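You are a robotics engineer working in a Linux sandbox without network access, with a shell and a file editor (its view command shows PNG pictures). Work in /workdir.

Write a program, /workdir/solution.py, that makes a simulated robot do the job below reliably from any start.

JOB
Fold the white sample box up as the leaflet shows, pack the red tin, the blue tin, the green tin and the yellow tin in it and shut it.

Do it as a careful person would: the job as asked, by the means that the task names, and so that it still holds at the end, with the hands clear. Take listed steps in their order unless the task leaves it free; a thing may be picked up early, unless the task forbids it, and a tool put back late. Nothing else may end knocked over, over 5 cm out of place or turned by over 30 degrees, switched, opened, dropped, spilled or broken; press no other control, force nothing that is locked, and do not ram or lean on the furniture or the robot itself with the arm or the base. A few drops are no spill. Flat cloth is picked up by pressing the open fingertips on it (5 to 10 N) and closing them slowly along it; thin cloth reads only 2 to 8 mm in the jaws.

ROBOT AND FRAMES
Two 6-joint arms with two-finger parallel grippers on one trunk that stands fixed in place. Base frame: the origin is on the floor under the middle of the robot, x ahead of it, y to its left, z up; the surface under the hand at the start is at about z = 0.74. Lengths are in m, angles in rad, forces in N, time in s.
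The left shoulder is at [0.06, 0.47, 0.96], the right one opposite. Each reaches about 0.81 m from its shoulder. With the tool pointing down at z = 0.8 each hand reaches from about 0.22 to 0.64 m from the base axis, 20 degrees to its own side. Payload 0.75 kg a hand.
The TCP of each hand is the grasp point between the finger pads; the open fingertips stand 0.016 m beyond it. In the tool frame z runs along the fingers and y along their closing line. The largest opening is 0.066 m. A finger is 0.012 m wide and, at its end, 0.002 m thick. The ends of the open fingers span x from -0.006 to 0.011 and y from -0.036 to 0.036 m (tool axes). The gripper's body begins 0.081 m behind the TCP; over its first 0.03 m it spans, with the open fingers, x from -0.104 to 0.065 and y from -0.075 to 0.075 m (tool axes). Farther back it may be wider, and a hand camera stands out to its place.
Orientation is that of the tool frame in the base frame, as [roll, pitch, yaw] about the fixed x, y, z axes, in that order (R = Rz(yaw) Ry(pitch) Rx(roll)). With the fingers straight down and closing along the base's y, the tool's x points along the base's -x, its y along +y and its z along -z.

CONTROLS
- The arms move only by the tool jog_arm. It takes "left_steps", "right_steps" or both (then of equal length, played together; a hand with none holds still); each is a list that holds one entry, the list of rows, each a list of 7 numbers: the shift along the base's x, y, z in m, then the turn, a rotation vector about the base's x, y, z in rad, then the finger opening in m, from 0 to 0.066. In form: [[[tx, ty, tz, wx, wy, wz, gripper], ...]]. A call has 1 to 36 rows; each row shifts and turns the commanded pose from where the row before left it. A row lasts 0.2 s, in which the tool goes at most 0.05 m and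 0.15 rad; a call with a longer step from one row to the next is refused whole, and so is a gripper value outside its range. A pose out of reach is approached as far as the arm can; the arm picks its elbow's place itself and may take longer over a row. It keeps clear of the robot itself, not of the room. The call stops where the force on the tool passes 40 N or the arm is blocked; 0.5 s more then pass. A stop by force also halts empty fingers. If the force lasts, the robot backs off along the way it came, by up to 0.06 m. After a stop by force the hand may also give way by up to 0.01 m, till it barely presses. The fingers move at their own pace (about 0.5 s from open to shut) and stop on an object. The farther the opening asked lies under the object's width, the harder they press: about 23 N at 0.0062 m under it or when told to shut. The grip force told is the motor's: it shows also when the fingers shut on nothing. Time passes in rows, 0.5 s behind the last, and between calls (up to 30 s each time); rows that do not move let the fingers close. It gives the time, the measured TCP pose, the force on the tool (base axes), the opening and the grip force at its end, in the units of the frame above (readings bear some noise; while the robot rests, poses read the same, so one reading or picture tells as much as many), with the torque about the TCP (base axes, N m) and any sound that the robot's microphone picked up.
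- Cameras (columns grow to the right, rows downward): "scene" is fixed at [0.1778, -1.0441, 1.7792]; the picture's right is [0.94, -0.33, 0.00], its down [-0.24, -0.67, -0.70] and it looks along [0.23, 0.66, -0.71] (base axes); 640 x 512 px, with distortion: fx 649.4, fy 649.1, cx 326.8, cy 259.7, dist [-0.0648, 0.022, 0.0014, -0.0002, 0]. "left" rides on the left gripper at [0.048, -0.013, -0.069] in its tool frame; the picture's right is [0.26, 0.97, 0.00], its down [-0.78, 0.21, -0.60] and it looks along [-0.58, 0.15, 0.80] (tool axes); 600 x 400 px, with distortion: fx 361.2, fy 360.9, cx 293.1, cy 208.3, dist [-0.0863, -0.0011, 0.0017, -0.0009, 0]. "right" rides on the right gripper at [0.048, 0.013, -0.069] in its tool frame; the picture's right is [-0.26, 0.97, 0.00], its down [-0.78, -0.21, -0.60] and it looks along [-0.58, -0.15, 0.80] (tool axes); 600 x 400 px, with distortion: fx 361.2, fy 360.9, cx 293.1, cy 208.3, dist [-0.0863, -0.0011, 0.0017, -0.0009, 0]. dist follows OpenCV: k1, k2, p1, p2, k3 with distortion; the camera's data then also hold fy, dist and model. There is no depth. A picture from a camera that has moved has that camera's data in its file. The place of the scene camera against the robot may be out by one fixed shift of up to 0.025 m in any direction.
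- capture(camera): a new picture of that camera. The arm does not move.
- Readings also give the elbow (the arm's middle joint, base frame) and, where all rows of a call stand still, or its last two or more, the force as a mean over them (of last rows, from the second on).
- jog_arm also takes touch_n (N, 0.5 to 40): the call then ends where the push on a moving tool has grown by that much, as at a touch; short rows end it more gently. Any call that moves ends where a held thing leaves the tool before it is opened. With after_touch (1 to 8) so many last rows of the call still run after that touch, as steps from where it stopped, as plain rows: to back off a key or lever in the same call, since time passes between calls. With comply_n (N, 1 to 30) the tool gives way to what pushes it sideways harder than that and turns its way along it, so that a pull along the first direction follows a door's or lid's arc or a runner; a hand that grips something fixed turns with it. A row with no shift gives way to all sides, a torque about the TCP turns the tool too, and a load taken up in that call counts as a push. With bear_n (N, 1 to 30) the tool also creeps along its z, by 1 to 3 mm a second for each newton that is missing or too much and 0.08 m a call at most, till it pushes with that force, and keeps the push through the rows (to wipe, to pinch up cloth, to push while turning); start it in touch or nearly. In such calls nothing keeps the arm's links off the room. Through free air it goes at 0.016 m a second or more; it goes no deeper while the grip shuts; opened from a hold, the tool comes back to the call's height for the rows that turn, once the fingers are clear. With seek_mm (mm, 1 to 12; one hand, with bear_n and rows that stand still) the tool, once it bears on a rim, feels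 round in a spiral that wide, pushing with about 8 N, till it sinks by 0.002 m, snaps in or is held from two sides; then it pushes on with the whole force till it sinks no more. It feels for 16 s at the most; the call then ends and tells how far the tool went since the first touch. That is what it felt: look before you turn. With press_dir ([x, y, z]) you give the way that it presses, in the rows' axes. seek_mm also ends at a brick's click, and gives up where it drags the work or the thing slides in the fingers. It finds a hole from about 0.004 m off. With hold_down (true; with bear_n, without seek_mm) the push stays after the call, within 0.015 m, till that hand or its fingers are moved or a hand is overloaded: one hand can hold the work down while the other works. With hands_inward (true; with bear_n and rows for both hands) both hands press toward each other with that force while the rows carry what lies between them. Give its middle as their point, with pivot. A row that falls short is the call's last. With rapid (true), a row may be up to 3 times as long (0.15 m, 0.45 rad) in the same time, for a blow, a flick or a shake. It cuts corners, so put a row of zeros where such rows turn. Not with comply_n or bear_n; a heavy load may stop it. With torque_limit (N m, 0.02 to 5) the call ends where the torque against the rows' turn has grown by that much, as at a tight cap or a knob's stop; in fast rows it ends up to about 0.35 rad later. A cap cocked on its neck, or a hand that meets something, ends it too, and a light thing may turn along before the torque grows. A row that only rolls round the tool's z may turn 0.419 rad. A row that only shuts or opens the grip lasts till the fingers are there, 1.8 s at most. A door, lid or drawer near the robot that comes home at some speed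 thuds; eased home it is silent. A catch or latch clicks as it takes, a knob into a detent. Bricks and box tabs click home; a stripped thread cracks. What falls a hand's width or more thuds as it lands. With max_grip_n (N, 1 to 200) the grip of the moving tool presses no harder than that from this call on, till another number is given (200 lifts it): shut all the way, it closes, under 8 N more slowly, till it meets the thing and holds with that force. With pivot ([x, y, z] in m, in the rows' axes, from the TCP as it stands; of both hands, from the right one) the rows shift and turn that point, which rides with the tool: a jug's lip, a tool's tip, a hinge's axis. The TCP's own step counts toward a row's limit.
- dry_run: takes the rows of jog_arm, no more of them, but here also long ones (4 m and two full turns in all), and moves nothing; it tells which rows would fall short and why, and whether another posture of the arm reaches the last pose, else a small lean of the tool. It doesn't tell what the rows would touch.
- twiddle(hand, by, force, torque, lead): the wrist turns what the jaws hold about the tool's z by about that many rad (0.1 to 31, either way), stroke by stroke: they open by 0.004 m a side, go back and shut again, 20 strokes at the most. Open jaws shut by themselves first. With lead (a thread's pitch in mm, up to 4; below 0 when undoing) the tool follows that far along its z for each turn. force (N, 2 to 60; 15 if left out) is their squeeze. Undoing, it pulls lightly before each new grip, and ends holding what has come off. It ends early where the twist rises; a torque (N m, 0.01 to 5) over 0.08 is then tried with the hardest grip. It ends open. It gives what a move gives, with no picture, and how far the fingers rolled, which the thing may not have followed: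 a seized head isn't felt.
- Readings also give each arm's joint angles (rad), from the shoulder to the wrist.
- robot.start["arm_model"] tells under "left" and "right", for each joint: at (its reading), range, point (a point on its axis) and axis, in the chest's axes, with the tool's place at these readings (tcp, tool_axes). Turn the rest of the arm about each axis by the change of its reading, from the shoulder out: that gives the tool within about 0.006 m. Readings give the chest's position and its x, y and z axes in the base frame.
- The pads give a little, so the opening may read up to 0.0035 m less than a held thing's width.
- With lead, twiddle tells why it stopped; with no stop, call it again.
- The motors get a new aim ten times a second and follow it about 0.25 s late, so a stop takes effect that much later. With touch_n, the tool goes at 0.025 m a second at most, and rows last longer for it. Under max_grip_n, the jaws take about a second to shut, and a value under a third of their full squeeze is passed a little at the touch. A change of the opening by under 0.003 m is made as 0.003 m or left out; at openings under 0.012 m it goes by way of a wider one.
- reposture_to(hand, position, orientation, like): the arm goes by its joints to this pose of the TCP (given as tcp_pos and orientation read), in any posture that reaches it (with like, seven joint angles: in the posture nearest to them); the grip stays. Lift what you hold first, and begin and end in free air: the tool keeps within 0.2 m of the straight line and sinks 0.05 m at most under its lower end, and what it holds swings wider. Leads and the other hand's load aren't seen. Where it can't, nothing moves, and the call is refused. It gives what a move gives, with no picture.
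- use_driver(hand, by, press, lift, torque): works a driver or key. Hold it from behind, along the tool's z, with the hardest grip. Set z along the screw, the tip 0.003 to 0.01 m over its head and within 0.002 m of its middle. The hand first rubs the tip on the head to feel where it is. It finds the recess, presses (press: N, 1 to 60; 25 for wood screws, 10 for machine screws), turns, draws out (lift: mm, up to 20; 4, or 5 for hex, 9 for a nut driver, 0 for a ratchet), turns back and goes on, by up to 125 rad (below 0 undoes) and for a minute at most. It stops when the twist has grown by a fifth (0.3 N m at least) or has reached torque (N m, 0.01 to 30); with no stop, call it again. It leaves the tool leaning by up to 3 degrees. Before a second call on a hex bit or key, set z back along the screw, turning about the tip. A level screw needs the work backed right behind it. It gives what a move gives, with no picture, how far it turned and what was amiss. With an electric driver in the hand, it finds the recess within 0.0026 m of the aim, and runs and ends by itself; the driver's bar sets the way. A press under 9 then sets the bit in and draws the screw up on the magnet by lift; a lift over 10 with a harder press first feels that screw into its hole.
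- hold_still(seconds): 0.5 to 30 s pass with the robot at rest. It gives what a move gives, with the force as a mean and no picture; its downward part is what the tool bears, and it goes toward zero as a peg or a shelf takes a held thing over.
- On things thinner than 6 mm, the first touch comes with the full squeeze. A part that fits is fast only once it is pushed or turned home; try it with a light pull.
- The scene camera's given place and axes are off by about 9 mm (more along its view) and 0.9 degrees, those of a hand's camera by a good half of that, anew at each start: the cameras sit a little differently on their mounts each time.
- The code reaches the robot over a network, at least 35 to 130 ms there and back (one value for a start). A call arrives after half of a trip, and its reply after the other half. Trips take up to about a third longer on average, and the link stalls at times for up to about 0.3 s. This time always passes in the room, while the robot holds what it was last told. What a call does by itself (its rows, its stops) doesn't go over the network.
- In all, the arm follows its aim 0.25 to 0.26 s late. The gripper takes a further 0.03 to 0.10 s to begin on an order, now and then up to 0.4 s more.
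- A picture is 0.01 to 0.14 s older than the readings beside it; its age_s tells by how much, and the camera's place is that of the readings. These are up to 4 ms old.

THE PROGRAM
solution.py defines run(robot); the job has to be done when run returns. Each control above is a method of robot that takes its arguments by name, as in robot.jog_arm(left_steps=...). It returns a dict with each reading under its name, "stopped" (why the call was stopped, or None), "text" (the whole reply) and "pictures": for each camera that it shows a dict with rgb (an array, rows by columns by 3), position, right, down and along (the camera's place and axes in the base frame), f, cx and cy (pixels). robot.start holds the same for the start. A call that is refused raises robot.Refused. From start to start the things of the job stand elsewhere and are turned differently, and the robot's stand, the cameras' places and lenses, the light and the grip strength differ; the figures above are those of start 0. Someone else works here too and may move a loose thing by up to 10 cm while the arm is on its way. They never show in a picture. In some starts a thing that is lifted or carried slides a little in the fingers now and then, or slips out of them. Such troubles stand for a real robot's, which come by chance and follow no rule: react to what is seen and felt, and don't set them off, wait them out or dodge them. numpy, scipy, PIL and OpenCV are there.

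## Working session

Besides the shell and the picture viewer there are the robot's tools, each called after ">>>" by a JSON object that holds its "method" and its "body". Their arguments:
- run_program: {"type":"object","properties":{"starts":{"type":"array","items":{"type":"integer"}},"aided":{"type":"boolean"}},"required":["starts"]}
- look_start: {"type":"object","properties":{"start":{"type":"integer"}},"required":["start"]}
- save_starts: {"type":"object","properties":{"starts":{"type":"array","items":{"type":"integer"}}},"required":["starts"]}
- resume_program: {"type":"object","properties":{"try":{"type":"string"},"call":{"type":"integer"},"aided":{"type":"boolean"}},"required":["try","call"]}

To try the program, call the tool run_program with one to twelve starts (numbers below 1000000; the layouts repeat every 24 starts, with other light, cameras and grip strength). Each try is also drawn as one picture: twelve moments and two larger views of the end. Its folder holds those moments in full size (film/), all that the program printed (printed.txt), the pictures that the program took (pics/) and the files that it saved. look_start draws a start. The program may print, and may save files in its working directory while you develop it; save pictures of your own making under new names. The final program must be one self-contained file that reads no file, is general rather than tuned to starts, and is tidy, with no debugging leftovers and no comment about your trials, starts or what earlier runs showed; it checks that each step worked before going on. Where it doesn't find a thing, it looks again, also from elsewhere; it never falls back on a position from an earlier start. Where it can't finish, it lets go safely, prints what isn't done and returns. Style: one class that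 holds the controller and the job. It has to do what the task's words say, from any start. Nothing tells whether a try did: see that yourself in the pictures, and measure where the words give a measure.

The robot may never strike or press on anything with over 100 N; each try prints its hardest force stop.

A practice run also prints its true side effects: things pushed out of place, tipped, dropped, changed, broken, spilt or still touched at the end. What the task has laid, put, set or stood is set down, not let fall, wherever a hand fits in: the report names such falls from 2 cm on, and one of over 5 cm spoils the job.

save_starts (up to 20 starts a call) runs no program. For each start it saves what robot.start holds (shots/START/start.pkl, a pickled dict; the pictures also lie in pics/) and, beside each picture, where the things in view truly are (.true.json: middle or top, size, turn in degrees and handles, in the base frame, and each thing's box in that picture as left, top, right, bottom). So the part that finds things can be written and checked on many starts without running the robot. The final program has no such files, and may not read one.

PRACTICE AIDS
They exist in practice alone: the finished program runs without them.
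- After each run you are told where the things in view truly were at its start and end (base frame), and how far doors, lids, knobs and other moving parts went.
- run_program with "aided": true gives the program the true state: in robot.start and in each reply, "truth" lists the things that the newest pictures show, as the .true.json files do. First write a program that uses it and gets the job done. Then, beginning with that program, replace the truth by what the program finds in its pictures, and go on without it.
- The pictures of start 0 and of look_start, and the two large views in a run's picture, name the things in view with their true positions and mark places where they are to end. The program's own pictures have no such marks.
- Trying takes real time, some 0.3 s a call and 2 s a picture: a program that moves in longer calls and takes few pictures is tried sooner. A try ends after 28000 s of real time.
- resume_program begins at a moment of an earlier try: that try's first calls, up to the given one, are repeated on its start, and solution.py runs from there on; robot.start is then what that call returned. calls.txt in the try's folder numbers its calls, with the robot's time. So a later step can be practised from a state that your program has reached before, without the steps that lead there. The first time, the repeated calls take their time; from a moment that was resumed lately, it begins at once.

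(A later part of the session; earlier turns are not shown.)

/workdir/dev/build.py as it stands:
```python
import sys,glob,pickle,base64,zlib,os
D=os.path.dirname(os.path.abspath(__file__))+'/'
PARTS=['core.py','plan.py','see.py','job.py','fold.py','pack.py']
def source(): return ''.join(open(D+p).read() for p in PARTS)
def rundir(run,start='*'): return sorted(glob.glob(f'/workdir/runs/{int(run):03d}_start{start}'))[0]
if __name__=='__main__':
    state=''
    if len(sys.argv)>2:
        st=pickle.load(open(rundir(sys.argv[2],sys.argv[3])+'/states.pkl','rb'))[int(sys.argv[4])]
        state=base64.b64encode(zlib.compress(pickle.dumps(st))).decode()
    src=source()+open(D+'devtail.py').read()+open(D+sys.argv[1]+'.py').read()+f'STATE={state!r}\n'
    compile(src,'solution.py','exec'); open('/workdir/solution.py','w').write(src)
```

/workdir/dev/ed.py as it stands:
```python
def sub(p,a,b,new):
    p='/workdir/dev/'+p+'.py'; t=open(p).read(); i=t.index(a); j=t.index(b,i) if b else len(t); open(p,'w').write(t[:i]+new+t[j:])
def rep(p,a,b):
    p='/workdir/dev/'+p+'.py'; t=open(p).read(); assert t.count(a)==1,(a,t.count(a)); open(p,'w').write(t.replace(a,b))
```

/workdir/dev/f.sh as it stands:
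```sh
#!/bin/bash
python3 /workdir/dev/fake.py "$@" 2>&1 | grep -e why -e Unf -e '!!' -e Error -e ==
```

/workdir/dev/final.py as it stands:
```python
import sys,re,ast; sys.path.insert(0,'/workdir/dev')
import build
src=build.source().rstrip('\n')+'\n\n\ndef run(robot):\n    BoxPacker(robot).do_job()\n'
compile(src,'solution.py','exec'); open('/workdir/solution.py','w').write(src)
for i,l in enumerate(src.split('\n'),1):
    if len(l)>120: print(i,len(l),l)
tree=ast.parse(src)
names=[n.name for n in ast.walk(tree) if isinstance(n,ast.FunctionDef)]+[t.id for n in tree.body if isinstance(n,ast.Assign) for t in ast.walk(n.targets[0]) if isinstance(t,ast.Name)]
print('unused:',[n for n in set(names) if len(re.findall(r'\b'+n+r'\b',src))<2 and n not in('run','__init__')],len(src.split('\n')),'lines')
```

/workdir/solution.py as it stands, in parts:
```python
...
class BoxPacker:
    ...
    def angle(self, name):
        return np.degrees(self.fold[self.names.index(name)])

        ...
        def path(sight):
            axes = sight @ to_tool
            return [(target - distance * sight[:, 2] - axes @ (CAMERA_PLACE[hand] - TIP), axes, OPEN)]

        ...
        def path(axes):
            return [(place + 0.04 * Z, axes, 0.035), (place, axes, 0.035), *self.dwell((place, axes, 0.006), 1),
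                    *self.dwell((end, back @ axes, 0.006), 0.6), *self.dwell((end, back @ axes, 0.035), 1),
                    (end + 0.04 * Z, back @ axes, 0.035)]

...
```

>>> {"method": "run_program", "body": {"starts": [3,4,6,10,12,0,1,7], "aided": true}}

```text
start 3: the program ran to its end; ended at 473 s after 141 calls; force stops 0; side effects: sample box is still touched; picture: runs/096_start3/film.png
truly, at the start (base frame, m): white sample box middle [0.464, 0.0, 0.741], turned -12.0 degrees; red tin middle [0.367, -0.243, 0.754], turned -102.0 degrees; white sample box inside top [0.464, 0.002, 0.743], turned -12.0 degrees; blue tin middle [0.445, -0.242, 0.754], turned -93.0 degrees; green tin middle [0.523, -0.242, 0.754], turned -84.0 degrees; yellow tin middle [0.601, -0.241, 0.754], turned -75.0 degrees; white sample box left side middle [0.355, 0.024, 0.741], turned to 0.0 degrees (shut 90.0, open 0.0); white sample box left back ear middle [0.378, 0.122, 0.741], turned to 0.0 degrees (shut 90.0, open 0.0); green cloth middle [0.51, -0.414, 0.758], its own corners [[0.488, -0.306, 0.741], [0.493, -0.423, 0.745], [0.501, -0.579, 0.741], [0.6, -0.345, 0.741]], 38% lying open; white sample box back wall middle [0.486, 0.099, 0.741], turned to -0.0 degrees (shut 90.0, open 0.0); white sample box left front ear middle [0.334, -0.076, 0.741], turned to 0.0 degrees (shut 90.0, open 0.0); white sample box left lid wing middle [0.408, 0.217, 0.741], turned to 0.0 degrees (shut 90.0, open 0.0); tin carrier middle [0.484, -0.242, 0.743], turned -90.0 degrees; white sample box lid middle [0.507, 0.193, 0.741], turned to -0.0 degrees (shut 90.0, open 0.0); white sample box front wall middle [0.442, -0.099, 0.741], turned to -0.0 degrees (shut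 90.0, open 0.0); white sample box wall top middle [0.437, -0.121, 0.741], turned to 0.0 degrees (shut 90.0, open 0.0)
truly, at the end (base frame, m): white sample box middle [0.41, -0.004, 0.741], turned -6.0 degrees; red tin middle [0.367, -0.243, 0.754], turned -102.0 degrees; white sample box inside top [0.41, -0.002, 0.743], turned -6.0 degrees; blue tin middle [0.445, -0.242, 0.754], turned -93.0 degrees; green tin middle [0.523, -0.242, 0.754], turned -84.0 degrees; yellow tin middle [0.601, -0.241, 0.754], turned -75.0 degrees; white sample box right side middle [0.5, -0.013, 0.761], turned to 93.0 degrees (shut 90.0, open 0.0); white sample box back wall middle [0.42, 0.097, 0.742], turned to 0.3 degrees (shut 90.0, open 0.0); white sample box front wall middle [0.399, -0.105, 0.742], turned to 0.2 degrees (shut 90.0, open 0.0); white sample box left side middle [0.299, 0.007, 0.742], turned to 0.1 degrees (shut 90.0, open 0.0); white sample box wall top middle [0.397, -0.128, 0.742], turned to -0.0 degrees (shut 90.0, open 0.0); white sample box right back ear middle [0.522, 0.081, 0.761], turned to -34.9 degrees (shut 90.0, open 0.0); white sample box right front ear middle [0.504, -0.112, 0.762], turned to -36.1 degrees (shut 90.0, open 0.0); white sample box left back ear middle [0.31, 0.107, 0.742], turned to 0.2 degrees (shut 90.0, open 0.0); white sample box inner wall middle [0.395, -0.15, 0.742], turned to 0.0 degrees (shut 90.0, open 0.0); white sample box left front ear middle [0.289, -0.095, 0.742], turned to 0.1 degrees (shut 90.0, open 0.0)
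truly, parts that move: white sample box left side turns from 90 (shut) to 0 (open) degrees: 0 at the start, 0 to 0.1 on the way, 0.1 at the end; white sample box left back ear turns from 90 (shut) to 0 (open) degrees: 0 at the start, 0 to 0.2 on the way, 0.2 at the end; white sample box back wall turns from 90 (shut) to 0 (open) degrees: -0 at the start, -0 to 0.3 on the way, 0.3 at the end; white sample box left front ear turns from 90 (shut) to 0 (open) degrees: 0 at the start, 0 to 0.2 on the way, 0.1 at the end; white sample box left lid wing turns from 90 (shut) to 0 (open) degrees: 0 at the start, 0 to 0 on the way, 0 at the end; white sample box lid turns from 90 (shut) to 0 (open) degrees: -0 at the start, -0 to -0 on the way, 0 at the end; white sample box front wall turns from 90 (shut) to 0 (open) degrees: -0 at the start, -0 to 0.2 on the way, 0.2 at the end; white sample box wall top turns from 90 (shut) to 0 (open) degrees: 0 at the start, 0 to 0 on the way, -0 at the end
variant 0
64 grip_ear seen -0 False box [405, 1, 741] y-3 t0 beR=40 sR=1
== bent @70 t=227
100 sweep_side seen 39 None box [406, -5, 741] y-5 t0 beR=39 sR=51
118 turn_ear seen 39 None box [409, -2, 741] y-6 t0 beR=5 sR=52
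137 crease_side seen 5 None box [410, -4, 741] y-6 t0 beR=-35 sR=93 feR=-36
 3@70 5@88
141  box [410, -4, 741] y-6 t0 beR=-35 sR=93 feR=-36
== end @141 t=473

start 4: the program ran to its end; ended at 463 s after 141 calls; force stops 0; side effects: sample box is still touched; picture: runs/096_start4/film.png
truly, at the start (base frame, m): white sample box middle [0.351, 0.042, 0.741], turned -1.0 degrees; red tin middle [0.317, -0.244, 0.754], turned -99.0 degrees; white sample box inside top [0.351, 0.044, 0.743], turned -1.0 degrees; blue tin middle [0.395, -0.24, 0.754], turned -90.0 degrees; green tin middle [0.473, -0.236, 0.754], turned -81.0 degrees; yellow tin middle [0.551, -0.232, 0.754], turned -72.0 degrees; green cloth middle [0.46, -0.414, 0.758], its own corners [[0.438, -0.306, 0.741], [0.443, -0.423, 0.745], [0.451, -0.579, 0.741], [0.55, -0.346, 0.741]], 38% lying open; tin carrier middle [0.434, -0.238, 0.743], turned -87.0 degrees; leaflet middle [0.733, -0.335, 0.873], turned -96.0 degrees; white sample box left side middle [0.24, 0.044, 0.741], turned to 0.0 degrees (shut 90.0, open 0.0); white sample box left back ear middle [0.242, 0.145, 0.741], turned to 0.0 degrees (shut 90.0, open 0.0); white sample box back wall middle [0.353, 0.143, 0.741], turned to -0.0 degrees (shut 90.0, open 0.0); white sample box left front ear middle [0.238, -0.058, 0.741], turned to 0.0 degrees (shut 90.0, open 0.0); white sample box front wall middle [0.349, -0.059, 0.741], turned to -0.0 degrees (shut 90.0, open 0.0); white sample box wall top middle [0.348, -0.082, 0.741], turned to -0.0 degrees (shut 90.0, open 0.0); white sample box inner wall middle [0.348, -0.104, 0.741], turned to -0.0 degrees (shut 90.0, open 0.0)
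truly, at the end (base frame, m): white sample box middle [0.403, 0.002, 0.741], turned 0.0 degrees; red tin middle [0.317, -0.244, 0.754], turned -99.0 degrees; white sample box inside top [0.403, 0.004, 0.743], turned 0.0 degrees; blue tin middle [0.395, -0.24, 0.754], turned -90.0 degrees; green tin middle [0.473, -0.236, 0.754], turned -81.0 degrees; yellow tin middle [0.551, -0.232, 0.754], turned -72.0 degrees; white sample box right side middle [0.494, 0.001, 0.761], turned to 92.6 degrees (shut 90.0, open 0.0); white sample box back wall middle [0.404, 0.103, 0.741], turned to 0.0 degrees (shut 90.0, open 0.0); white sample box front wall middle [0.402, -0.099, 0.742], turned to 0.1 degrees (shut 90.0, open 0.0); white sample box left side middle [0.292, 0.003, 0.742], turned to 0.0 degrees (shut 90.0, open 0.0); white sample box wall top middle [0.402, -0.122, 0.742], turned to -0.0 degrees (shut 90.0, open 0.0); white sample box right back ear middle [0.506, 0.099, 0.761], turned to -31.1 degrees (shut 90.0, open 0.0); white sample box right front ear middle [0.507, -0.097, 0.762], turned to -34.5 degrees (shut 90.0, open 0.0); white sample box left back ear middle [0.293, 0.104, 0.742], turned to 0.0 degrees (shut 90.0, open 0.0); white sample box inner wall middle [0.402, -0.144, 0.742], turned to 0.0 degrees (shut 90.0, open 0.0); white sample box left front ear middle [0.291, -0.099, 0.742], turned to 0.1 degrees (shut 90.0, open 0.0)
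truly, parts that move: white sample box left side turns from 90 (shut) to 0 (open) degrees: 0 at the start, 0 to 0 on the way, 0 at the end; white sample box left back ear turns from 90 (shut) to 0 (open) degrees: 0 at the start, 0 to 0 on the way, 0 at the end; white sample box back wall turns from 90 (shut) to 0 (open) degrees: -0 at the start, -0 to -0 on the way, 0 at the end; white sample box left front ear turns from 90 (shut) to 0 (open) degrees: 0 at the start, 0 to 0.1 on the way, 0.1 at the end; white sample box front wall turns from 90 (shut) to 0 (open) degrees: -0 at the start, -0 to 0.1 on the way, 0.1 at the end; white sample box wall top turns from 90 (shut) to 0 (open) degrees: -0 at the start, -0 to -0 on the way, -0 at the end; white sample box inner wall turns from 90 (shut) to 0 (open) degrees: -0 at the start, -0 to -0 on the way, 0 at the end; white sample box right side turns from 90 (shut) to 0 (open) degrees: 0 at the start, 0 to 158 on the way, 92.6 at the end
variant 0
58 grip_ear seen 1 False box [402, 6, 741] y-2 t0 sR=1 beR=40
== bent @64 t=201
94 sweep_side seen 40 None box [402, -1, 741] y-5 t0 sR=51 beR=40
118 turn_ear seen 40 None box [402, 5, 741] y0 t0 sR=51 beR=3
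137 crease_side seen 2 None box [403, 2, 741] y0 t0 sR=93 beR=-31 feR=-34
 3@64 5@82
141  box [403, 2, 741] y0 t0 sR=93 beR=-31 feR=-34
== end @141 t=462

start 6: the program ran to its end; ended at 562 s after 163 calls; force stops 2, the hardest at 40 N; side effects: sample box is still touched; picture: runs/096_start6/film.png
truly, at the start (base frame, m): white sample box middle [0.435, 0.025, 0.741], turned 12.0 degrees; red tin middle [0.367, -0.236, 0.754], turned -109.0 degrees; white sample box inside top [0.435, 0.026, 0.743], turned 12.0 degrees; blue tin middle [0.445, -0.246, 0.754], turned -100.0 degrees; green tin middle [0.522, -0.256, 0.754], turned -91.0 degrees; yellow tin middle [0.599, -0.266, 0.754], turned -82.0 degrees; white sample box left side middle [0.326, 0.002, 0.741], turned to 0.0 degrees (shut 90.0, open 0.0); white sample box left back ear middle [0.307, 0.101, 0.741], turned to 0.0 degrees (shut 90.0, open 0.0); white sample box back wall middle [0.415, 0.124, 0.741], turned to -0.0 degrees (shut 90.0, open 0.0); white sample box left front ear middle [0.347, -0.098, 0.741], turned to -0.0 degrees (shut 90.0, open 0.0); white sample box left lid wing middle [0.296, 0.2, 0.741], turned to 0.0 degrees (shut 90.0, open 0.0); white sample box front wall middle [0.456, -0.075, 0.741], turned to -0.0 degrees (shut 90.0, open 0.0); white sample box lid middle [0.396, 0.218, 0.741], turned to 0.0 degrees (shut 90.0, open 0.0); tin carrier middle [0.483, -0.251, 0.743], turned -97.0 degrees; green cloth middle [0.46, -0.464, 0.758], its own corners [[0.438, -0.356, 0.741], [0.443, -0.473, 0.745], [0.451, -0.629, 0.741], [0.55, -0.395, 0.741]], 38% lying open; white sample box wall top middle [0.46, -0.097, 0.741], turned to -0.0 degrees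 (shut 90.0, open 0.0)
truly, at the end (base frame, m): white sample box middle [0.401, 0.002, 0.741], turned -2.0 degrees; red tin middle [0.367, -0.236, 0.754], turned -109.0 degrees; white sample box inside top [0.401, 0.003, 0.743], turned -2.0 degrees; blue tin middle [0.445, -0.246, 0.754], turned -100.0 degrees; green tin middle [0.522, -0.256, 0.754], turned -91.0 degrees; yellow tin middle [0.599, -0.266, 0.754], turned -82.0 degrees; white sample box right side middle [0.491, -0.001, 0.761], turned to 92.6 degrees (shut 90.0, open 0.0); white sample box back wall middle [0.403, 0.103, 0.742], turned to 0.0 degrees (shut 90.0, open 0.0); white sample box front wall middle [0.398, -0.099, 0.742], turned to 0.0 degrees (shut 90.0, open 0.0); white sample box left side middle [0.29, 0.005, 0.742], turned to 0.0 degrees (shut 90.0, open 0.0); white sample box wall top middle [0.397, -0.122, 0.742], turned to -0.0 degrees (shut 90.0, open 0.0); white sample box right back ear middle [0.506, 0.096, 0.761], turned to -32.0 degrees (shut 90.0, open 0.0); white sample box right front ear middle [0.502, -0.099, 0.762], turned to -34.5 degrees (shut 90.0, open 0.0); white sample box left back ear middle [0.293, 0.105, 0.742], turned to 0.0 degrees (shut 90.0, open 0.0); white sample box inner wall middle [0.397, -0.145, 0.742], turned to 0.0 degrees (shut 90.0, open 0.0); white sample box left front ear middle [0.287, -0.098, 0.742], turned to 0.1 degrees (shut 90.0, open 0.0)
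truly, parts that move: white sample box left side turns from 90 (shut) to 0 (open) degrees: 0 at the start, 0 to 0 on the way, 0 at the end; white sample box left back ear turns from 90 (shut) to 0 (open) degrees: 0 at the start, 0 to 0 on the way, 0 at the end; white sample box back wall turns from 90 (shut) to 0 (open) degrees: -0 at the start, -0 to -0 on the way, 0 at the end; white sample box left front ear turns from 90 (shut) to 0 (open) degrees: -0 at the start, -0 to 0.1 on the way, 0.1 at the end; white sample box left lid wing turns from 90 (shut) to 0 (open) degrees: 0 at the start, 0 to 0.1 on the way, 0 at the end; white sample box front wall turns from 90 (shut) to 0 (open) degrees: -0 at the start, -0 to 0.1 on the way, 0 at the end; white sample box lid turns from 90 (shut) to 0 (open) degrees: 0 at the start, 0 to 0 on the way, 0 at the end; white sample box wall top turns from 90 (shut) to 0 (open) degrees: -0 at the start, -0 to -0 on the way, -0 at the end
variant 0
57 grip_ear seen 1 False box [408, 7, 741] y0 t0 sR=1 beR=39
== bent @63 t=202
75 STOP row 16 (right hand): the force on the tool passed
86 STOP row 23 (right hand): the force on the tool passed
115 sweep_side seen 39 None box [407, 0, 741] y-4 t0 sR=51 beR=39
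133 turn_ear seen 39 None box [409, 3, 741] y-5 t0 sR=51 beR=3
159 crease_side seen 2 None box [401, 2, 741] y-2 t0 sR=93 beR=-32 feR=-34
 3@63 5@103
163  box [401, 2, 741] y-2 t0 sR=93 beR=-32 feR=-34
== end @163 t=562

start 10: the program ran to its end; ended at 472 s after 137 calls; force stops 0; side effects: sample box is still touched; picture: runs/096_start10/film.png
truly, at the start (base frame, m): white sample box middle [0.436, -0.008, 0.741], turned 18.0 degrees; red tin middle [0.339, -0.298, 0.754], turned -96.0 degrees; white sample box inside top [0.436, -0.007, 0.743], turned 18.0 degrees; blue tin middle [0.417, -0.29, 0.754], turned -87.0 degrees; green tin middle [0.494, -0.281, 0.754], turned -78.0 degrees; yellow tin middle [0.572, -0.272, 0.754], turned -69.0 degrees; white sample box left back ear middle [0.3, 0.054, 0.741], turned to 0.0 degrees (shut 90.0, open 0.0); white sample box back wall middle [0.406, 0.088, 0.741], turned to -0.0 degrees (shut 90.0, open 0.0); white sample box left side middle [0.33, -0.042, 0.741], turned to 0.0 degrees (shut 90.0, open 0.0); white sample box left lid wing middle [0.279, 0.151, 0.741], turned to 0.0 degrees (shut 90.0, open 0.0); white sample box lid middle [0.377, 0.18, 0.741], turned to -0.0 degrees (shut 90.0, open 0.0); white sample box left front ear middle [0.362, -0.14, 0.741], turned to -0.0 degrees (shut 90.0, open 0.0); tin carrier middle [0.455, -0.285, 0.743], turned -84.0 degrees; white sample box right back ear middle [0.512, 0.121, 0.741], turned to 0.0 degrees (shut 90.0, open 0.0); white sample box front wall middle [0.467, -0.105, 0.741], turned to -0.0 degrees (shut 90.0, open 0.0); green cloth middle [0.46, -0.464, 0.758], its own corners [[0.438, -0.356, 0.741], [0.443, -0.473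, 0.745], [0.451, -0.629, 0.741], [0.55, -0.395, 0.741]], 38% lying open
truly, at the end (base frame, m): white sample box middle [0.41, -0.01, 0.741], turned -4.0 degrees; red tin middle [0.339, -0.298, 0.754], turned -96.0 degrees; white sample box inside top [0.411, -0.008, 0.743], turned -4.0 degrees; blue tin middle [0.417, -0.29, 0.754], turned -87.0 degrees; green tin middle [0.494, -0.281, 0.754], turned -78.0 degrees; yellow tin middle [0.572, -0.272, 0.754], turned -69.0 degrees; white sample box right side middle [0.501, -0.016, 0.761], turned to 93.0 degrees (shut 90.0, open 0.0); white sample box back wall middle [0.417, 0.091, 0.741], turned to 0.0 degrees (shut 90.0, open 0.0); white sample box front wall middle [0.404, -0.111, 0.742], turned to 0.1 degrees (shut 90.0, open 0.0); white sample box left side middle [0.3, -0.002, 0.742], turned to 0.0 degrees (shut 90.0, open 0.0); white sample box wall top middle [0.402, -0.134, 0.742], turned to -0.0 degrees (shut 90.0, open 0.0); white sample box right back ear middle [0.52, 0.08, 0.761], turned to -34.0 degrees (shut 90.0, open 0.0); white sample box left back ear middle [0.307, 0.098, 0.742], turned to 0.0 degrees (shut 90.0, open 0.0); white sample box right front ear middle [0.508, -0.114, 0.762], turned to -35.4 degrees (shut 90.0, open 0.0); white sample box inner wall middle [0.401, -0.156, 0.742], turned to 0.0 degrees (shut 90.0, open 0.0); white sample box left front ear middle [0.293, -0.104, 0.742], turned to 0.1 degrees (shut 90.0, open 0.0)
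truly, parts that move: white sample box left back ear turns from 90 (shut) to 0 (open) degrees: 0 at the start, 0 to 0 on the way, 0 at the end; white sample box back wall turns from 90 (shut) to 0 (open) degrees: -0 at the start, -0 to -0 on the way, 0 at the end; white sample box left side turns from 90 (shut) to 0 (open) degrees: 0 at the start, 0 to 0 on the way, 0 at the end; white sample box left lid wing turns from 90 (shut) to 0 (open) degrees: 0 at the start, 0 to 0 on the way, 0 at the end; white sample box lid turns from 90 (shut) to 0 (open) degrees: -0 at the start, -0 to -0 on the way, 0 at the end; white sample box left front ear turns from 90 (shut) to 0 (open) degrees: -0 at the start, -0 to 0.1 on the way, 0.1 at the end; white sample box right back ear turns from 90 (shut) to 0 (open) degrees: 0 at the start, -72.2 to 38.9 on the way, -34 at the end; white sample box front wall turns from 90 (shut) to 0 (open) degrees: -0 at the start, -0 to 0.1 on the way, 0.1 at the end
variant 0
59 grip_ear seen 1 False box [407, -4, 741] y-1 t0 beR=39 sR=1
== bent @65 t=214
95 sweep_side seen 39 None box [408, -11, 741] y-3 t0 beR=39 sR=51
113 turn_ear seen 38 None box [410, -6, 741] y-4 t0 sR=51
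133 crease_side seen -0 None box [410, -9, 741] y-4 t0 beR=-34 sR=93 feR=-35
 3@65 5@83
137  box [410, -10, 741] y-4 t0 beR=-34 sR=93 feR=-35
== end @137 t=472

start 12: the program ran to its end; ended at 478 s after 141 calls; force stops 0; side effects: sample box is still touched; picture: runs/096_start12/film.png
truly, at the start (base frame, m): white sample box middle [0.365, -0.014, 0.741], turned -7.0 degrees; red tin middle [0.348, -0.279, 0.754], turned -93.0 degrees; white sample box inside top [0.365, -0.012, 0.743], turned -7.0 degrees; blue tin middle [0.425, -0.267, 0.754], turned -84.0 degrees; green tin middle [0.502, -0.255, 0.754], turned -75.0 degrees; yellow tin middle [0.579, -0.244, 0.754], turned -66.0 degrees; white sample box left side middle [0.254, 0.0, 0.741], turned to 0.0 degrees (shut 90.0, open 0.0); white sample box left front ear middle [0.242, -0.101, 0.741], turned to 0.0 degrees (shut 90.0, open 0.0); white sample box front wall middle [0.352, -0.114, 0.741], turned to -0.0 degrees (shut 90.0, open 0.0); white sample box left back ear middle [0.267, 0.1, 0.741], turned to 0.0 degrees (shut 90.0, open 0.0); white sample box wall top middle [0.349, -0.137, 0.741], turned to -0.0 degrees (shut 90.0, open 0.0); white sample box back wall middle [0.377, 0.087, 0.741], turned to -0.0 degrees (shut 90.0, open 0.0); white sample box inner wall middle [0.346, -0.159, 0.741], turned to -0.0 degrees (shut 90.0, open 0.0); white sample box right side middle [0.475, -0.027, 0.741], turned to 0.0 degrees (shut 90.0, open 0.0); white sample box right front ear middle [0.462, -0.129, 0.741], turned to -0.0 degrees (shut 90.0, open 0.0); white sample box left lid wing middle [0.289, 0.197, 0.741], turned to 0.0 degrees (shut 90.0, open 0.0)
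truly, at the end (base frame, m): white sample box middle [0.4, 0.0, 0.741], turned -1.0 degrees; red tin middle [0.348, -0.279, 0.754], turned -93.0 degrees; white sample box inside top [0.4, 0.002, 0.743], turned -1.0 degrees; blue tin middle [0.425, -0.267, 0.754], turned -84.0 degrees; green tin middle [0.502, -0.255, 0.754], turned -75.0 degrees; yellow tin middle [0.579, -0.244, 0.754], turned -66.0 degrees; white sample box right side middle [0.491, -0.002, 0.761], turned to 92.6 degrees (shut 90.0, open 0.0); white sample box back wall middle [0.402, 0.101, 0.742], turned to 0.1 degrees (shut 90.0, open 0.0); white sample box front wall middle [0.398, -0.101, 0.742], turned to 0.1 degrees (shut 90.0, open 0.0); white sample box left side middle [0.289, 0.002, 0.742], turned to 0.0 degrees (shut 90.0, open 0.0); white sample box wall top middle [0.398, -0.124, 0.742], turned to -0.0 degrees (shut 90.0, open 0.0); white sample box right back ear middle [0.504, 0.095, 0.761], turned to -30.8 degrees (shut 90.0, open 0.0); white sample box left back ear middle [0.291, 0.103, 0.742], turned to 0.0 degrees (shut 90.0, open 0.0); white sample box right front ear middle [0.503, -0.1, 0.762], turned to -34.3 degrees (shut 90.0, open 0.0); white sample box inner wall middle [0.398, -0.147, 0.742], turned to 0.0 degrees (shut 90.0, open 0.0); white sample box left front ear middle [0.287, -0.1, 0.742], turned to 0.1 degrees (shut 90.0, open 0.0)
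truly, parts that move: white sample box left side turns from 90 (shut) to 0 (open) degrees: 0 at the start, 0 to 0 on the way, 0 at the end; white sample box left front ear turns from 90 (shut) to 0 (open) degrees: 0 at the start, 0 to 0.1 on the way, 0.1 at the end; white sample box front wall turns from 90 (shut) to 0 (open) degrees: -0 at the start, -0 to 0.1 on the way, 0.1 at the end; white sample box left back ear turns from 90 (shut) to 0 (open) degrees: 0 at the start, 0 to 0 on the way, 0 at the end; white sample box wall top turns from 90 (shut) to 0 (open) degrees: -0 at the start, -0 to -0 on the way, -0 at the end; white sample box back wall turns from 90 (shut) to 0 (open) degrees: -0 at the start, -0 to 0.1 on the way, 0.1 at the end; white sample box inner wall turns from 90 (shut) to 0 (open) degrees: -0 at the start, -0 to -0 on the way, 0 at the end; white sample box right side turns from 90 (shut) to 0 (open) degrees: 0 at the start, 0 to 157.8 on the way, 92.6 at the end
variant 0
58 grip_ear seen 0 False box [400, 1, 741] y-2 t0 sR=1 beR=40
== bent @64 t=208
94 sweep_side seen 40 None box [399, -6, 741] y-5 t0 sR=51 beR=40
118 turn_ear seen 40 None box [399, 4, 741] y-1 t0 sR=51 beR=3
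137 crease_side seen 2 None box [400, 0, 741] y-1 t0 sR=93 feR=-34 beR=-31
 3@64 5@82
141  box [400, 0, 741] y-1 t0 sR=93 feR=-34 beR=-31
== end @141 t=477

start 0: the program ran to its end; ended at 453 s after 136 calls; force stops 0; side effects: sample box is still touched; picture: runs/096_start0/film.png
truly, at the start (base frame, m): white sample box middle [0.427, 0.019, 0.741], turned 24.0 degrees; red tin middle [0.343, -0.239, 0.754], turned -101.0 degrees; white sample box inside top [0.426, 0.021, 0.743], turned 24.0 degrees; blue tin middle [0.421, -0.238, 0.754], turned -92.0 degrees; green tin middle [0.499, -0.237, 0.754], turned -83.0 degrees; yellow tin middle [0.577, -0.236, 0.754], turned -74.0 degrees; tin carrier middle [0.46, -0.237, 0.743], turned -89.0 degrees; green cloth middle [0.51, -0.464, 0.758], its own corners [[0.488, -0.356, 0.741], [0.493, -0.473, 0.745], [0.501, -0.629, 0.741], [0.6, -0.395, 0.741]], 38% lying open; white sample box left back ear middle [0.285, 0.065, 0.741], turned to 0.0 degrees (shut 90.0, open 0.0); white sample box left side middle [0.326, -0.026, 0.741], turned to 0.0 degrees (shut 90.0, open 0.0); white sample box back wall middle [0.385, 0.112, 0.741], turned to -0.0 degrees (shut 90.0, open 0.0); white sample box inner wall middle [0.487, -0.114, 0.741], turned to -0.0 degrees (shut 90.0, open 0.0); white sample box left lid wing middle [0.252, 0.16, 0.741], turned to 0.0 degrees (shut 90.0, open 0.0); white sample box left front ear middle [0.368, -0.12, 0.741], turned to 0.0 degrees (shut 90.0, open 0.0); white sample box wall top middle [0.478, -0.094, 0.741], turned to -0.0 degrees (shut 90.0, open 0.0); leaflet middle [0.753, -0.414, 0.873], turned -89.0 degrees
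truly, at the end (base frame, m): white sample box middle [0.409, -0.007, 0.741], turned -4.0 degrees; red tin middle [0.343, -0.239, 0.754], turned -101.0 degrees; white sample box inside top [0.409, -0.005, 0.743], turned -4.0 degrees; blue tin middle [0.421, -0.238, 0.754], turned -92.0 degrees; green tin middle [0.499, -0.237, 0.754], turned -83.0 degrees; yellow tin middle [0.577, -0.236, 0.754], turned -74.0 degrees; white sample box right side middle [0.5, -0.013, 0.761], turned to 92.9 degrees (shut 90.0, open 0.0); white sample box back wall middle [0.416, 0.094, 0.741], turned to 0.0 degrees (shut 90.0, open 0.0); white sample box front wall middle [0.402, -0.108, 0.742], turned to 0.0 degrees (shut 90.0, open 0.0); white sample box left side middle [0.298, 0.001, 0.742], turned to 0.0 degrees (shut 90.0, open 0.0); white sample box wall top middle [0.4, -0.131, 0.742], turned to -0.1 degrees (shut 90.0, open 0.0); white sample box right back ear middle [0.519, 0.083, 0.761], turned to -32.8 degrees (shut 90.0, open 0.0); white sample box left back ear middle [0.306, 0.101, 0.742], turned to 0.0 degrees (shut 90.0, open 0.0); white sample box right front ear middle [0.507, -0.112, 0.762], turned to -35.3 degrees (shut 90.0, open 0.0); white sample box inner wall middle [0.399, -0.153, 0.742], turned to 0.0 degrees (shut 90.0, open 0.0); white sample box left front ear middle [0.291, -0.101, 0.742], turned to 0.0 degrees (shut 90.0, open 0.0)
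truly, parts that move: white sample box left back ear turns from 90 (shut) to 0 (open) degrees: 0 at the start, 0 to 0 on the way, 0 at the end; white sample box left side turns from 90 (shut) to 0 (open) degrees: 0 at the start, 0 to 0 on the way, 0 at the end; white sample box back wall turns from 90 (shut) to 0 (open) degrees: -0 at the start, -0 to -0 on the way, 0 at the end; white sample box inner wall turns from 90 (shut) to 0 (open) degrees: -0 at the start, -0 to 0.1 on the way, 0 at the end; white sample box left lid wing turns from 90 (shut) to 0 (open) degrees: 0 at the start, 0 to 0 on the way, 0 at the end; white sample box left front ear turns from 90 (shut) to 0 (open) degrees: 0 at the start, 0 to 0 on the way, 0 at the end; white sample box wall top turns from 90 (shut) to 0 (open) degrees: -0 at the start, -0.1 to -0 on the way, -0.1 at the end; white sample box lid turns from 90 (shut) to 0 (open) degrees: -0 at the start, -0 to -0 on the way, 0 at the end
variant 1
59 grip_ear seen 1 False box [405, 0, 741] y0 t0 beR=40 sR=1
== bent @65 t=213
95 sweep_side seen 39 None box [404, -6, 741] y-3 t0 beR=40 sR=51
113 turn_ear seen 39 None box [407, -3, 741] y-4 t0 beR=-6 sR=51
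132 crease_side seen -6 None box [409, -7, 741] y-4 t0 beR=-33 sR=93 feR=-35
 3@65 5@83
136  box [409, -7, 741] y-4 t0 beR=-33 sR=93 feR=-35
== end @136 t=453

start 1: the program ran to its end; ended at 470 s after 140 calls; force stops 0; side effects: sample box is still touched; picture: runs/096_start1/film.png
truly, at the start (base frame, m): white sample box middle [0.413, -0.017, 0.741], turned 22.0 degrees; red tin middle [0.554, -0.224, 0.754], turned 93.0 degrees; white sample box inside top [0.412, -0.015, 0.743], turned 22.0 degrees; blue tin middle [0.478, -0.244, 0.754], turned 102.0 degrees; green tin middle [0.403, -0.264, 0.754], turned 111.0 degrees; yellow tin middle [0.328, -0.284, 0.754], turned 120.0 degrees; white sample box back wall middle [0.375, 0.077, 0.741], turned to -0.0 degrees (shut 90.0, open 0.0); white sample box left back ear middle [0.273, 0.036, 0.741], turned to 0.0 degrees (shut 90.0, open 0.0); white sample box lid middle [0.34, 0.167, 0.741], turned to -0.0 degrees (shut 90.0, open 0.0); white sample box left side middle [0.31, -0.058, 0.741], turned to 0.0 degrees (shut 90.0, open 0.0); white sample box left lid wing middle [0.244, 0.131, 0.741], turned to 0.0 degrees (shut 90.0, open 0.0); white sample box right back ear middle [0.479, 0.118, 0.741], turned to 0.0 degrees (shut 90.0, open 0.0); white sample box right side middle [0.516, 0.024, 0.741], turned to 0.0 degrees (shut 90.0, open 0.0); white sample box right lid wing middle [0.433, 0.207, 0.741], turned to 0.0 degrees (shut 90.0, open 0.0); green cloth middle [0.46, -0.464, 0.758], its own corners [[0.438, -0.356, 0.741], [0.443, -0.473, 0.745], [0.451, -0.629, 0.741], [0.55, -0.395, 0.741]], 38% lying open; white sample box front wall middle [0.45, -0.111, 0.741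], turned to -0.0 degrees (shut 90.0, open 0.0)
truly, at the end (base frame, m): white sample box middle [0.406, -0.007, 0.741], turned -4.0 degrees; red tin middle [0.554, -0.224, 0.754], turned 93.0 degrees; white sample box inside top [0.406, -0.006, 0.743], turned -4.0 degrees; blue tin middle [0.478, -0.244, 0.754], turned 102.0 degrees; green tin middle [0.403, -0.264, 0.754], turned 111.0 degrees; yellow tin middle [0.328, -0.284, 0.754], turned 120.0 degrees; white sample box right side middle [0.497, -0.014, 0.761], turned to 92.3 degrees (shut 90.0, open 0.0); white sample box back wall middle [0.413, 0.094, 0.741], turned to 0.0 degrees (shut 90.0, open 0.0); white sample box front wall middle [0.399, -0.108, 0.742], turned to 0.1 degrees (shut 90.0, open 0.0); white sample box left side middle [0.295, 0.001, 0.742], turned to 0.0 degrees (shut 90.0, open 0.0); white sample box wall top middle [0.397, -0.131, 0.742], turned to -0.0 degrees (shut 90.0, open 0.0); white sample box right back ear middle [0.516, 0.082, 0.761], turned to -32.5 degrees (shut 90.0, open 0.0); white sample box right front ear middle [0.503, -0.113, 0.761], turned to -33.9 degrees (shut 90.0, open 0.0); white sample box left back ear middle [0.303, 0.101, 0.742], turned to 0.0 degrees (shut 90.0, open 0.0); white sample box inner wall middle [0.395, -0.154, 0.742], turned to 0.0 degrees (shut 90.0, open 0.0); white sample box left front ear middle [0.288, -0.101, 0.742], turned to 0.1 degrees (shut 90.0, open 0.0)
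truly, parts that move: white sample box back wall turns from 90 (shut) to 0 (open) degrees: -0 at the start, -0 to -0 on the way, 0 at the end; white sample box left back ear turns from 90 (shut) to 0 (open) degrees: 0 at the start, 0 to 0 on the way, 0 at the end; white sample box lid turns from 90 (shut) to 0 (open) degrees: -0 at the start, -0 to -0 on the way, 0 at the end; white sample box left side turns from 90 (shut) to 0 (open) degrees: 0 at the start, 0 to 0 on the way, 0 at the end; white sample box left lid wing turns from 90 (shut) to 0 (open) degrees: 0 at the start, 0 to 0.1 on the way, 0.1 at the end; white sample box right back ear turns from 90 (shut) to 0 (open) degrees: 0 at the start, -69.3 to 36.2 on the way, -32.5 at the end; white sample box right side turns from 90 (shut) to 0 (open) degrees: 0 at the start, 0 to 157.6 on the way, 92.3 at the end; white sample box right lid wing turns from 90 (shut) to 0 (open) degrees: 0 at the start, 0 to 0.1 on the way, 0.1 at the end
variant 1
56 grip_ear seen 1 False box [416, -5, 741] y-1 t0 beR=36 sR=1
== bent @62 t=203
99 sweep_side seen 36 None box [403, -7, 741] y-3 t0 beR=36 sR=51
117 turn_ear seen 36 None box [405, -4, 741] y-4 t0 beR=-7 sR=52
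136 crease_side seen -6 None box [406, -7, 741] y-4 t0 beR=-32 sR=92 feR=-34
 3@62 5@80
140  box [406, -7, 741] y-4 t0 beR=-32 sR=92 feR=-34
== end @140 t=470

start 7: the program ran to its end; ended at 490 s after 145 calls; force stops 0; side effects: sample box is still touched; picture: runs/096_start7/film.png
truly, at the start (base frame, m): white sample box middle [0.433, 0.072, 0.741], turned 1.0 degrees; red tin middle [0.402, -0.24, 0.754], turned -100.0 degrees; white sample box inside top [0.433, 0.074, 0.743], turned 1.0 degrees; blue tin middle [0.479, -0.237, 0.754], turned -91.0 degrees; green tin middle [0.557, -0.234, 0.754], turned -82.0 degrees; yellow tin middle [0.635, -0.231, 0.754], turned -73.0 degrees; white sample box left side middle [0.321, 0.07, 0.741], turned to 0.0 degrees (shut 90.0, open 0.0); tin carrier middle [0.518, -0.235, 0.743], turned -88.0 degrees; green cloth middle [0.51, -0.414, 0.758], its own corners [[0.488, -0.306, 0.741], [0.493, -0.423, 0.745], [0.501, -0.579, 0.741], [0.6, -0.346, 0.741]], 38% lying open; white sample box left front ear middle [0.324, -0.032, 0.741], turned to -0.0 degrees (shut 90.0, open 0.0); white sample box left back ear middle [0.32, 0.17, 0.741], turned to 0.0 degrees (shut 90.0, open 0.0); white sample box front wall middle [0.435, -0.029, 0.741], turned to -0.0 degrees (shut 90.0, open 0.0); white sample box wall top middle [0.436, -0.052, 0.741], turned to -0.0 degrees (shut 90.0, open 0.0); white sample box back wall middle [0.43, 0.174, 0.741], turned to -0.0 degrees (shut 90.0, open 0.0); white sample box inner wall middle [0.436, -0.074, 0.741], turned to -0.0 degrees (shut 90.0, open 0.0); white sample box right side middle [0.544, 0.075, 0.741], turned to 0.0 degrees (shut 90.0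, open 0.0)
truly, at the end (base frame, m): white sample box middle [0.399, 0.0, 0.741], turned 0.0 degrees; red tin middle [0.402, -0.24, 0.754], turned -100.0 degrees; white sample box inside top [0.399, 0.001, 0.743], turned 0.0 degrees; blue tin middle [0.479, -0.237, 0.754], turned -91.0 degrees; green tin middle [0.557, -0.234, 0.754], turned -82.0 degrees; yellow tin middle [0.635, -0.231, 0.754], turned -73.0 degrees; white sample box right side middle [0.489, -0.001, 0.761], turned to 93.0 degrees (shut 90.0, open 0.0); white sample box back wall middle [0.4, 0.101, 0.741], turned to 0.0 degrees (shut 90.0, open 0.0); white sample box front wall middle [0.398, -0.102, 0.742], turned to 0.0 degrees (shut 90.0, open 0.0); white sample box left side middle [0.288, 0.001, 0.742], turned to 0.0 degrees (shut 90.0, open 0.0); white sample box wall top middle [0.398, -0.124, 0.742], turned to -0.0 degrees (shut 90.0, open 0.0); white sample box right back ear middle [0.502, 0.096, 0.761], turned to -33.5 degrees (shut 90.0, open 0.0); white sample box left back ear middle [0.289, 0.101, 0.742], turned to 0.0 degrees (shut 90.0, open 0.0); white sample box right front ear middle [0.503, -0.099, 0.762], turned to -35.8 degrees (shut 90.0, open 0.0); white sample box inner wall middle [0.398, -0.147, 0.742], turned to 0.0 degrees (shut 90.0, open 0.0); white sample box left front ear middle [0.287, -0.102, 0.742], turned to 0.2 degrees (shut 90.0, open 0.0)
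truly, parts that move: white sample box left side turns from 90 (shut) to 0 (open) degrees: 0 at the start, 0 to 0 on the way, 0 at the end; white sample box left front ear turns from 90 (shut) to 0 (open) degrees: -0 at the start, -0 to 0.2 on the way, 0.2 at the end; white sample box left back ear turns from 90 (shut) to 0 (open) degrees: 0 at the start, 0 to 0 on the way, 0 at the end; white sample box front wall turns from 90 (shut) to 0 (open) degrees: -0 at the start, -0 to 0.2 on the way, 0 at the end; white sample box wall top turns from 90 (shut) to 0 (open) degrees: -0 at the start, -0 to -0 on the way, -0 at the end; white sample box back wall turns from 90 (shut) to 0 (open) degrees: -0 at the start, -0 to -0 on the way, 0 at the end; white sample box inner wall turns from 90 (shut) to 0 (open) degrees: -0 at the start, -0 to -0 on the way, 0 at the end; white sample box right side turns from 90 (shut) to 0 (open) degrees: 0 at the start, 0 to 158.6 on the way, 93 at the end
variant 1
61 grip_ear seen 0 False box [404, 6, 741] y-1 t0 sR=1 beR=41
== bent @67 t=220
97 sweep_side seen 40 None box [406, -1, 741] y-3 t0 sR=51 beR=40
115 turn_ear seen 41 None box [407, 2, 741] y-4 t0 sR=51 beR=-7
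141 crease_side seen -7 None box [399, 0, 741] y0 t0 sR=93 beR=-34 feR=-36
 3@67 5@85
145  box [399, 0, 741] y0 t0 sR=93 beR=-34 feR=-36
== end @145 t=490
```

```bash
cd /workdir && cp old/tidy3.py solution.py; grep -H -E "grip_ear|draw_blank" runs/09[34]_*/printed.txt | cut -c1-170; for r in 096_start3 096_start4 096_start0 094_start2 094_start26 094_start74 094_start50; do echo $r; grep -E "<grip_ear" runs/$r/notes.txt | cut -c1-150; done
```

```text
runs/093_start2/printed.txt:64 grip_ear True box [415, -6, 743] y-2 t1 back=-1 wL?=1 feL=1 front=1 rim=1 beR=95 sR=3
runs/093_start2/printed.txt:70 draw_blank None box [363, -6, 745] y-2 t2 back=-1 wL?=1 feL?=1 rim=1 beR=92 sR=6
runs/093_start2/printed.txt:116 grip_ear True box [413, 7, 742] y0 t0 wL?=1 feL=1 front=1 beR=94 sR=3
runs/093_start2/printed.txt:122 draw_blank None box [342, 4, 742] y0 t0 wL?=1 feL?=1 beR=96 sR=3
runs/093_start26/printed.txt:64 grip_ear True box [413, -9, 742] y-3 t0 inner=1 rim=1 beR=96 sR=2
runs/093_start26/printed.txt:70 draw_blank None box [348, -6, 743] y-3 t1 inner?=1 rim=1 beR=96 sR=1
runs/093_start50/printed.txt:65 grip_ear True box [408, -6, 742] y-3 t0 wL?=1 inner=1 rim=1 sR=2 beR=97
runs/093_start50/printed.txt:71 draw_blank None box [342, -1, 742] y-5 t1 wL?=1 inner?=1 rim=1 sR=2 beR=97
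runs/093_start74/printed.txt:64 grip_ear True box [412, -8, 742] y-3 t0 sL=1 wL?=1 rim=1 inner=1 sR=1 beR=96
runs/093_start74/printed.txt:70 draw_blank None box [347, -7, 743] y-3 t1 sL?=1 wL?=1 rim=1 inner?=1 beR=96
runs/094_start2/printed.txt:64 grip_ear True [0, 0] 489s box [416, -5, 742] y-2 t0 wL?=1 rim=1 inner=1 beR=96 sR=2
runs/094_start2/printed.txt:72 draw_blank None [-9, 11] 954s box [352, -3, 744] y-3 t1 wL?=1 rim=1 inner?=1 beR=96 sR=1
runs/094_start26/printed.txt:64 grip_ear True [0, 0] 501s box [413, -8, 742] y-3 t0 inner=1 rim=1 beR=96 sR=2
runs/094_start26/printed.txt:72 draw_blank None [-12, 14] 1070s box [348, -5, 743] y-3 t1 inner?=1 rim=1 beR=96 sR=2
runs/094_start50/printed.txt:65 grip_ear True [0, 0] 562s box [409, -10, 743] y-4 t1 feL=1 inner=1 front=1 sR=9 beR=94
runs/094_start50/printed.txt:73 draw_blank None [-25, 23] 1077s box [340, -2, 746] y-7 t3 feL?=1 inner?=1 front=1 sR=7 beR=97
runs/094_start74/printed.txt:64 grip_ear True  475s box [412, -8, 742] y-3 t0 rim=1 inner=1 sR=2 beR=96
runs/094_start74/printed.txt:72 draw_blank None [-8, 10] 927s box [347, -7, 743] y-3 t1 rim=1 inner?=1 sR=1 beR=96
096_start3
63: l[104, 59, 36] e[-2, -15, 1] g26 F25 r[41, -59, 5] e[3, 1, 3] g0 F28 box [405, 1, 741] y-3 t0 beR=40 sR=1 <grip_ear
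64: l[106, 76, 35] e[0, 2, -1] g0 F27 r[41, -59, 5] e[3, 1, 3] g0 F27 box [405, 1, 741] y-3 t0 beR=40 sR=1 <grip_ear
096_start4
57: l[103, 59, 36] e[-3, -15, 0] g26 F26 r[44, -60, 6] e[4, 1, 3] g0 F26 box [402, 6, 741] y-2 t0 sR=1 beR=40 <grip_ear
58: l[106, 73, 35] e[0, -1, -1] g0 F24 r[44, -60, 6] e[4, 1, 3] g0 F25 box [402, 6, 741] y-2 t0 sR=1 beR=40 <grip_ear
096_start0
58: l[103, 58, 37] e[-3, -16, 2] g26 F27 r[43, -63, 6] e[4, 1, 3] g0 F28 box [405, 0, 741] y0 t0 beR=40 sR=1 <grip_ear
59: l[106, 75, 33] e[0, 1, -3] g0 F27 r[43, -63, 6] e[4, 1, 3] g0 F27 box [405, 0, 741] y0 t0 beR=40 sR=1 <grip_ear
094_start2
63: l[105, 61, 36] e[-1, -13, 0] g26 F26 r[42, -60, 3] e[3, 2, 2] g0 F21 box [416, -5, 742] y-2 t0 wL?=1 rim=1 inner=1 beR=97 sR=3 <grip_ear
64: l[106, 73, 36] e[0, -1, 1] g2 F28 r[42, -60, 3] e[3, 2, 2] g0 F24 box [416, -5, 742] y-2 t0 wL?=1 rim=1 inner=1 beR=96 sR=2 <grip_ear
094_start26
63: l[105, 60, 36] e[-1, -14, 1] g26 F25 r[43, -58, 3] e[3, 1, 1] g0 F21 box [412, -8, 742] y-3 t0 inner=1 rim=1 beR=98 sR=3 <grip_ear
64: l[106, 73, 36] e[0, -1, 0] g2 F28 r[43, -58, 3] e[4, 1, 1] g0 F23 box [413, -8, 742] y-3 t0 inner=1 rim=1 beR=96 sR=2 <grip_ear
094_start74
63: l[104, 59, 36] e[-2, -15, 0] g26 F25 r[43, -58, 3] e[3, 1, 2] g0 F22 box [412, -8, 742] y-3 t0 rim=1 inner=1 sR=3 beR=101 <grip_ear
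64: l[105, 73, 37] e[-1, -1, 1] g2 F27 r[44, -58, 3] e[4, 1, 1] g0 F23 box [412, -8, 742] y-3 t0 rim=1 inner=1 sR=2 beR=96 <grip_ear
094_start50
64: l[111, 70, 33] e[6, -4, -3] g26 F29 r[43, -54, 3] e[3, 1, 1] g0 F22 box [410, -10, 742] y-5 t0 feL=1 inner=1 front=1 sR=12 beR=85 <grip_ear
65: l[108, 76, 34] e[2, 1, -1] g2 F29 r[43, -53, 3] e[3, 2, 1] g0 F23 box [409, -10, 743] y-4 t1 feL=1 inner=1 front=1 sR=9 beR=94 <grip_ear
```

```bash
cd /workdir && python3 - <<'E'
import sys; sys.path.insert(0,'dev')
from ed import rep
rep('fold','''        first = max(self.angle(name), -10)

        def pose(axes, ear, wall, opening=0.001):''','''        first, stand = max(self.angle(name), -10), min(self.angle(side) + 6, 90)

        def pose(axes, ear, wall, opening=0.001):''')
rep('fold','pose(axes, rest, 90, 0.03)','pose(axes, rest, stand, 0.03)')
rep('fold','*(pose(axes, ear, wall) for ear, wall in zip(np.linspace(bent, rest, 4)[1:], (85, 86, 90))),','*(pose(axes, *angles) for angles in np.linspace((bent, 84), (rest, stand), 4)[1:]),')
E
python3 dev/build.py xa && timeout 500 dev/f.sh 7; python3 dev/final.py && cp solution.py old/tidy4.py && diff old/tidy3.py solution.py
```

```text
==  0@0 1@31 2@33 3@92 4@110 5@121 6@145 7@162 8@181 9@191 10@210 11@220 12@258 13@293 14@311 15@328 16@346 17@349 18@367 19@384 20@402 21@420 22@444 445 1324
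unused: [] 1994 lines
1424c1424
<                          lambda: self.turn_ear if self.angle(ear) > 0 else None, ear, name, -45, -10, tries=4)
---
>                          lambda: self.turn_ear if self.angle(ear) > 11 else None, ear, name, -45, -10, tries=4)
1430c1430
<         first = max(self.angle(name), -10)
---
>         first, stand = max(self.angle(name), -10), min(self.angle(side) + 6, 90)
1437c1437
<             start, end = pose(axes, self.angle(name), self.angle(side), 0.04), pose(axes, rest, 90, 0.03)
---
>             start, end = pose(axes, self.angle(name), self.angle(side), 0.04), pose(axes, rest, stand, 0.03)
1442c1442
<                     *(pose(axes, ear, wall) for ear, wall in zip(np.linspace(bent, rest, 4)[1:], (85, 86, 90))),
---
>                     *(pose(axes, *angles) for angles in np.linspace((bent, 84), (rest, stand), 4)[1:]),
```

```bash
cd /workdir && python3 - <<'E'
import cv2,numpy as np
I=[]
for s in (98,122,120,121,123,124,125,131,135,140,142):
    f=cv2.imread(f'runs/095_start{s}/film.png')
    import glob
    i=cv2.imread(sorted(glob.glob(f'runs/095_start{s}/film/*'))[-1])[60:360,170:570].copy()
    cv2.putText(i,str(s),(4,18),0,.6,(0,255,255),2); I.append(i)
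I.append(0*I[0])
cv2.imwrite('v/a.png',np.vstack([np.hstack(I[k:k+4]) for k in range(0,12,4)]))
E
```

```text
(no output)
```

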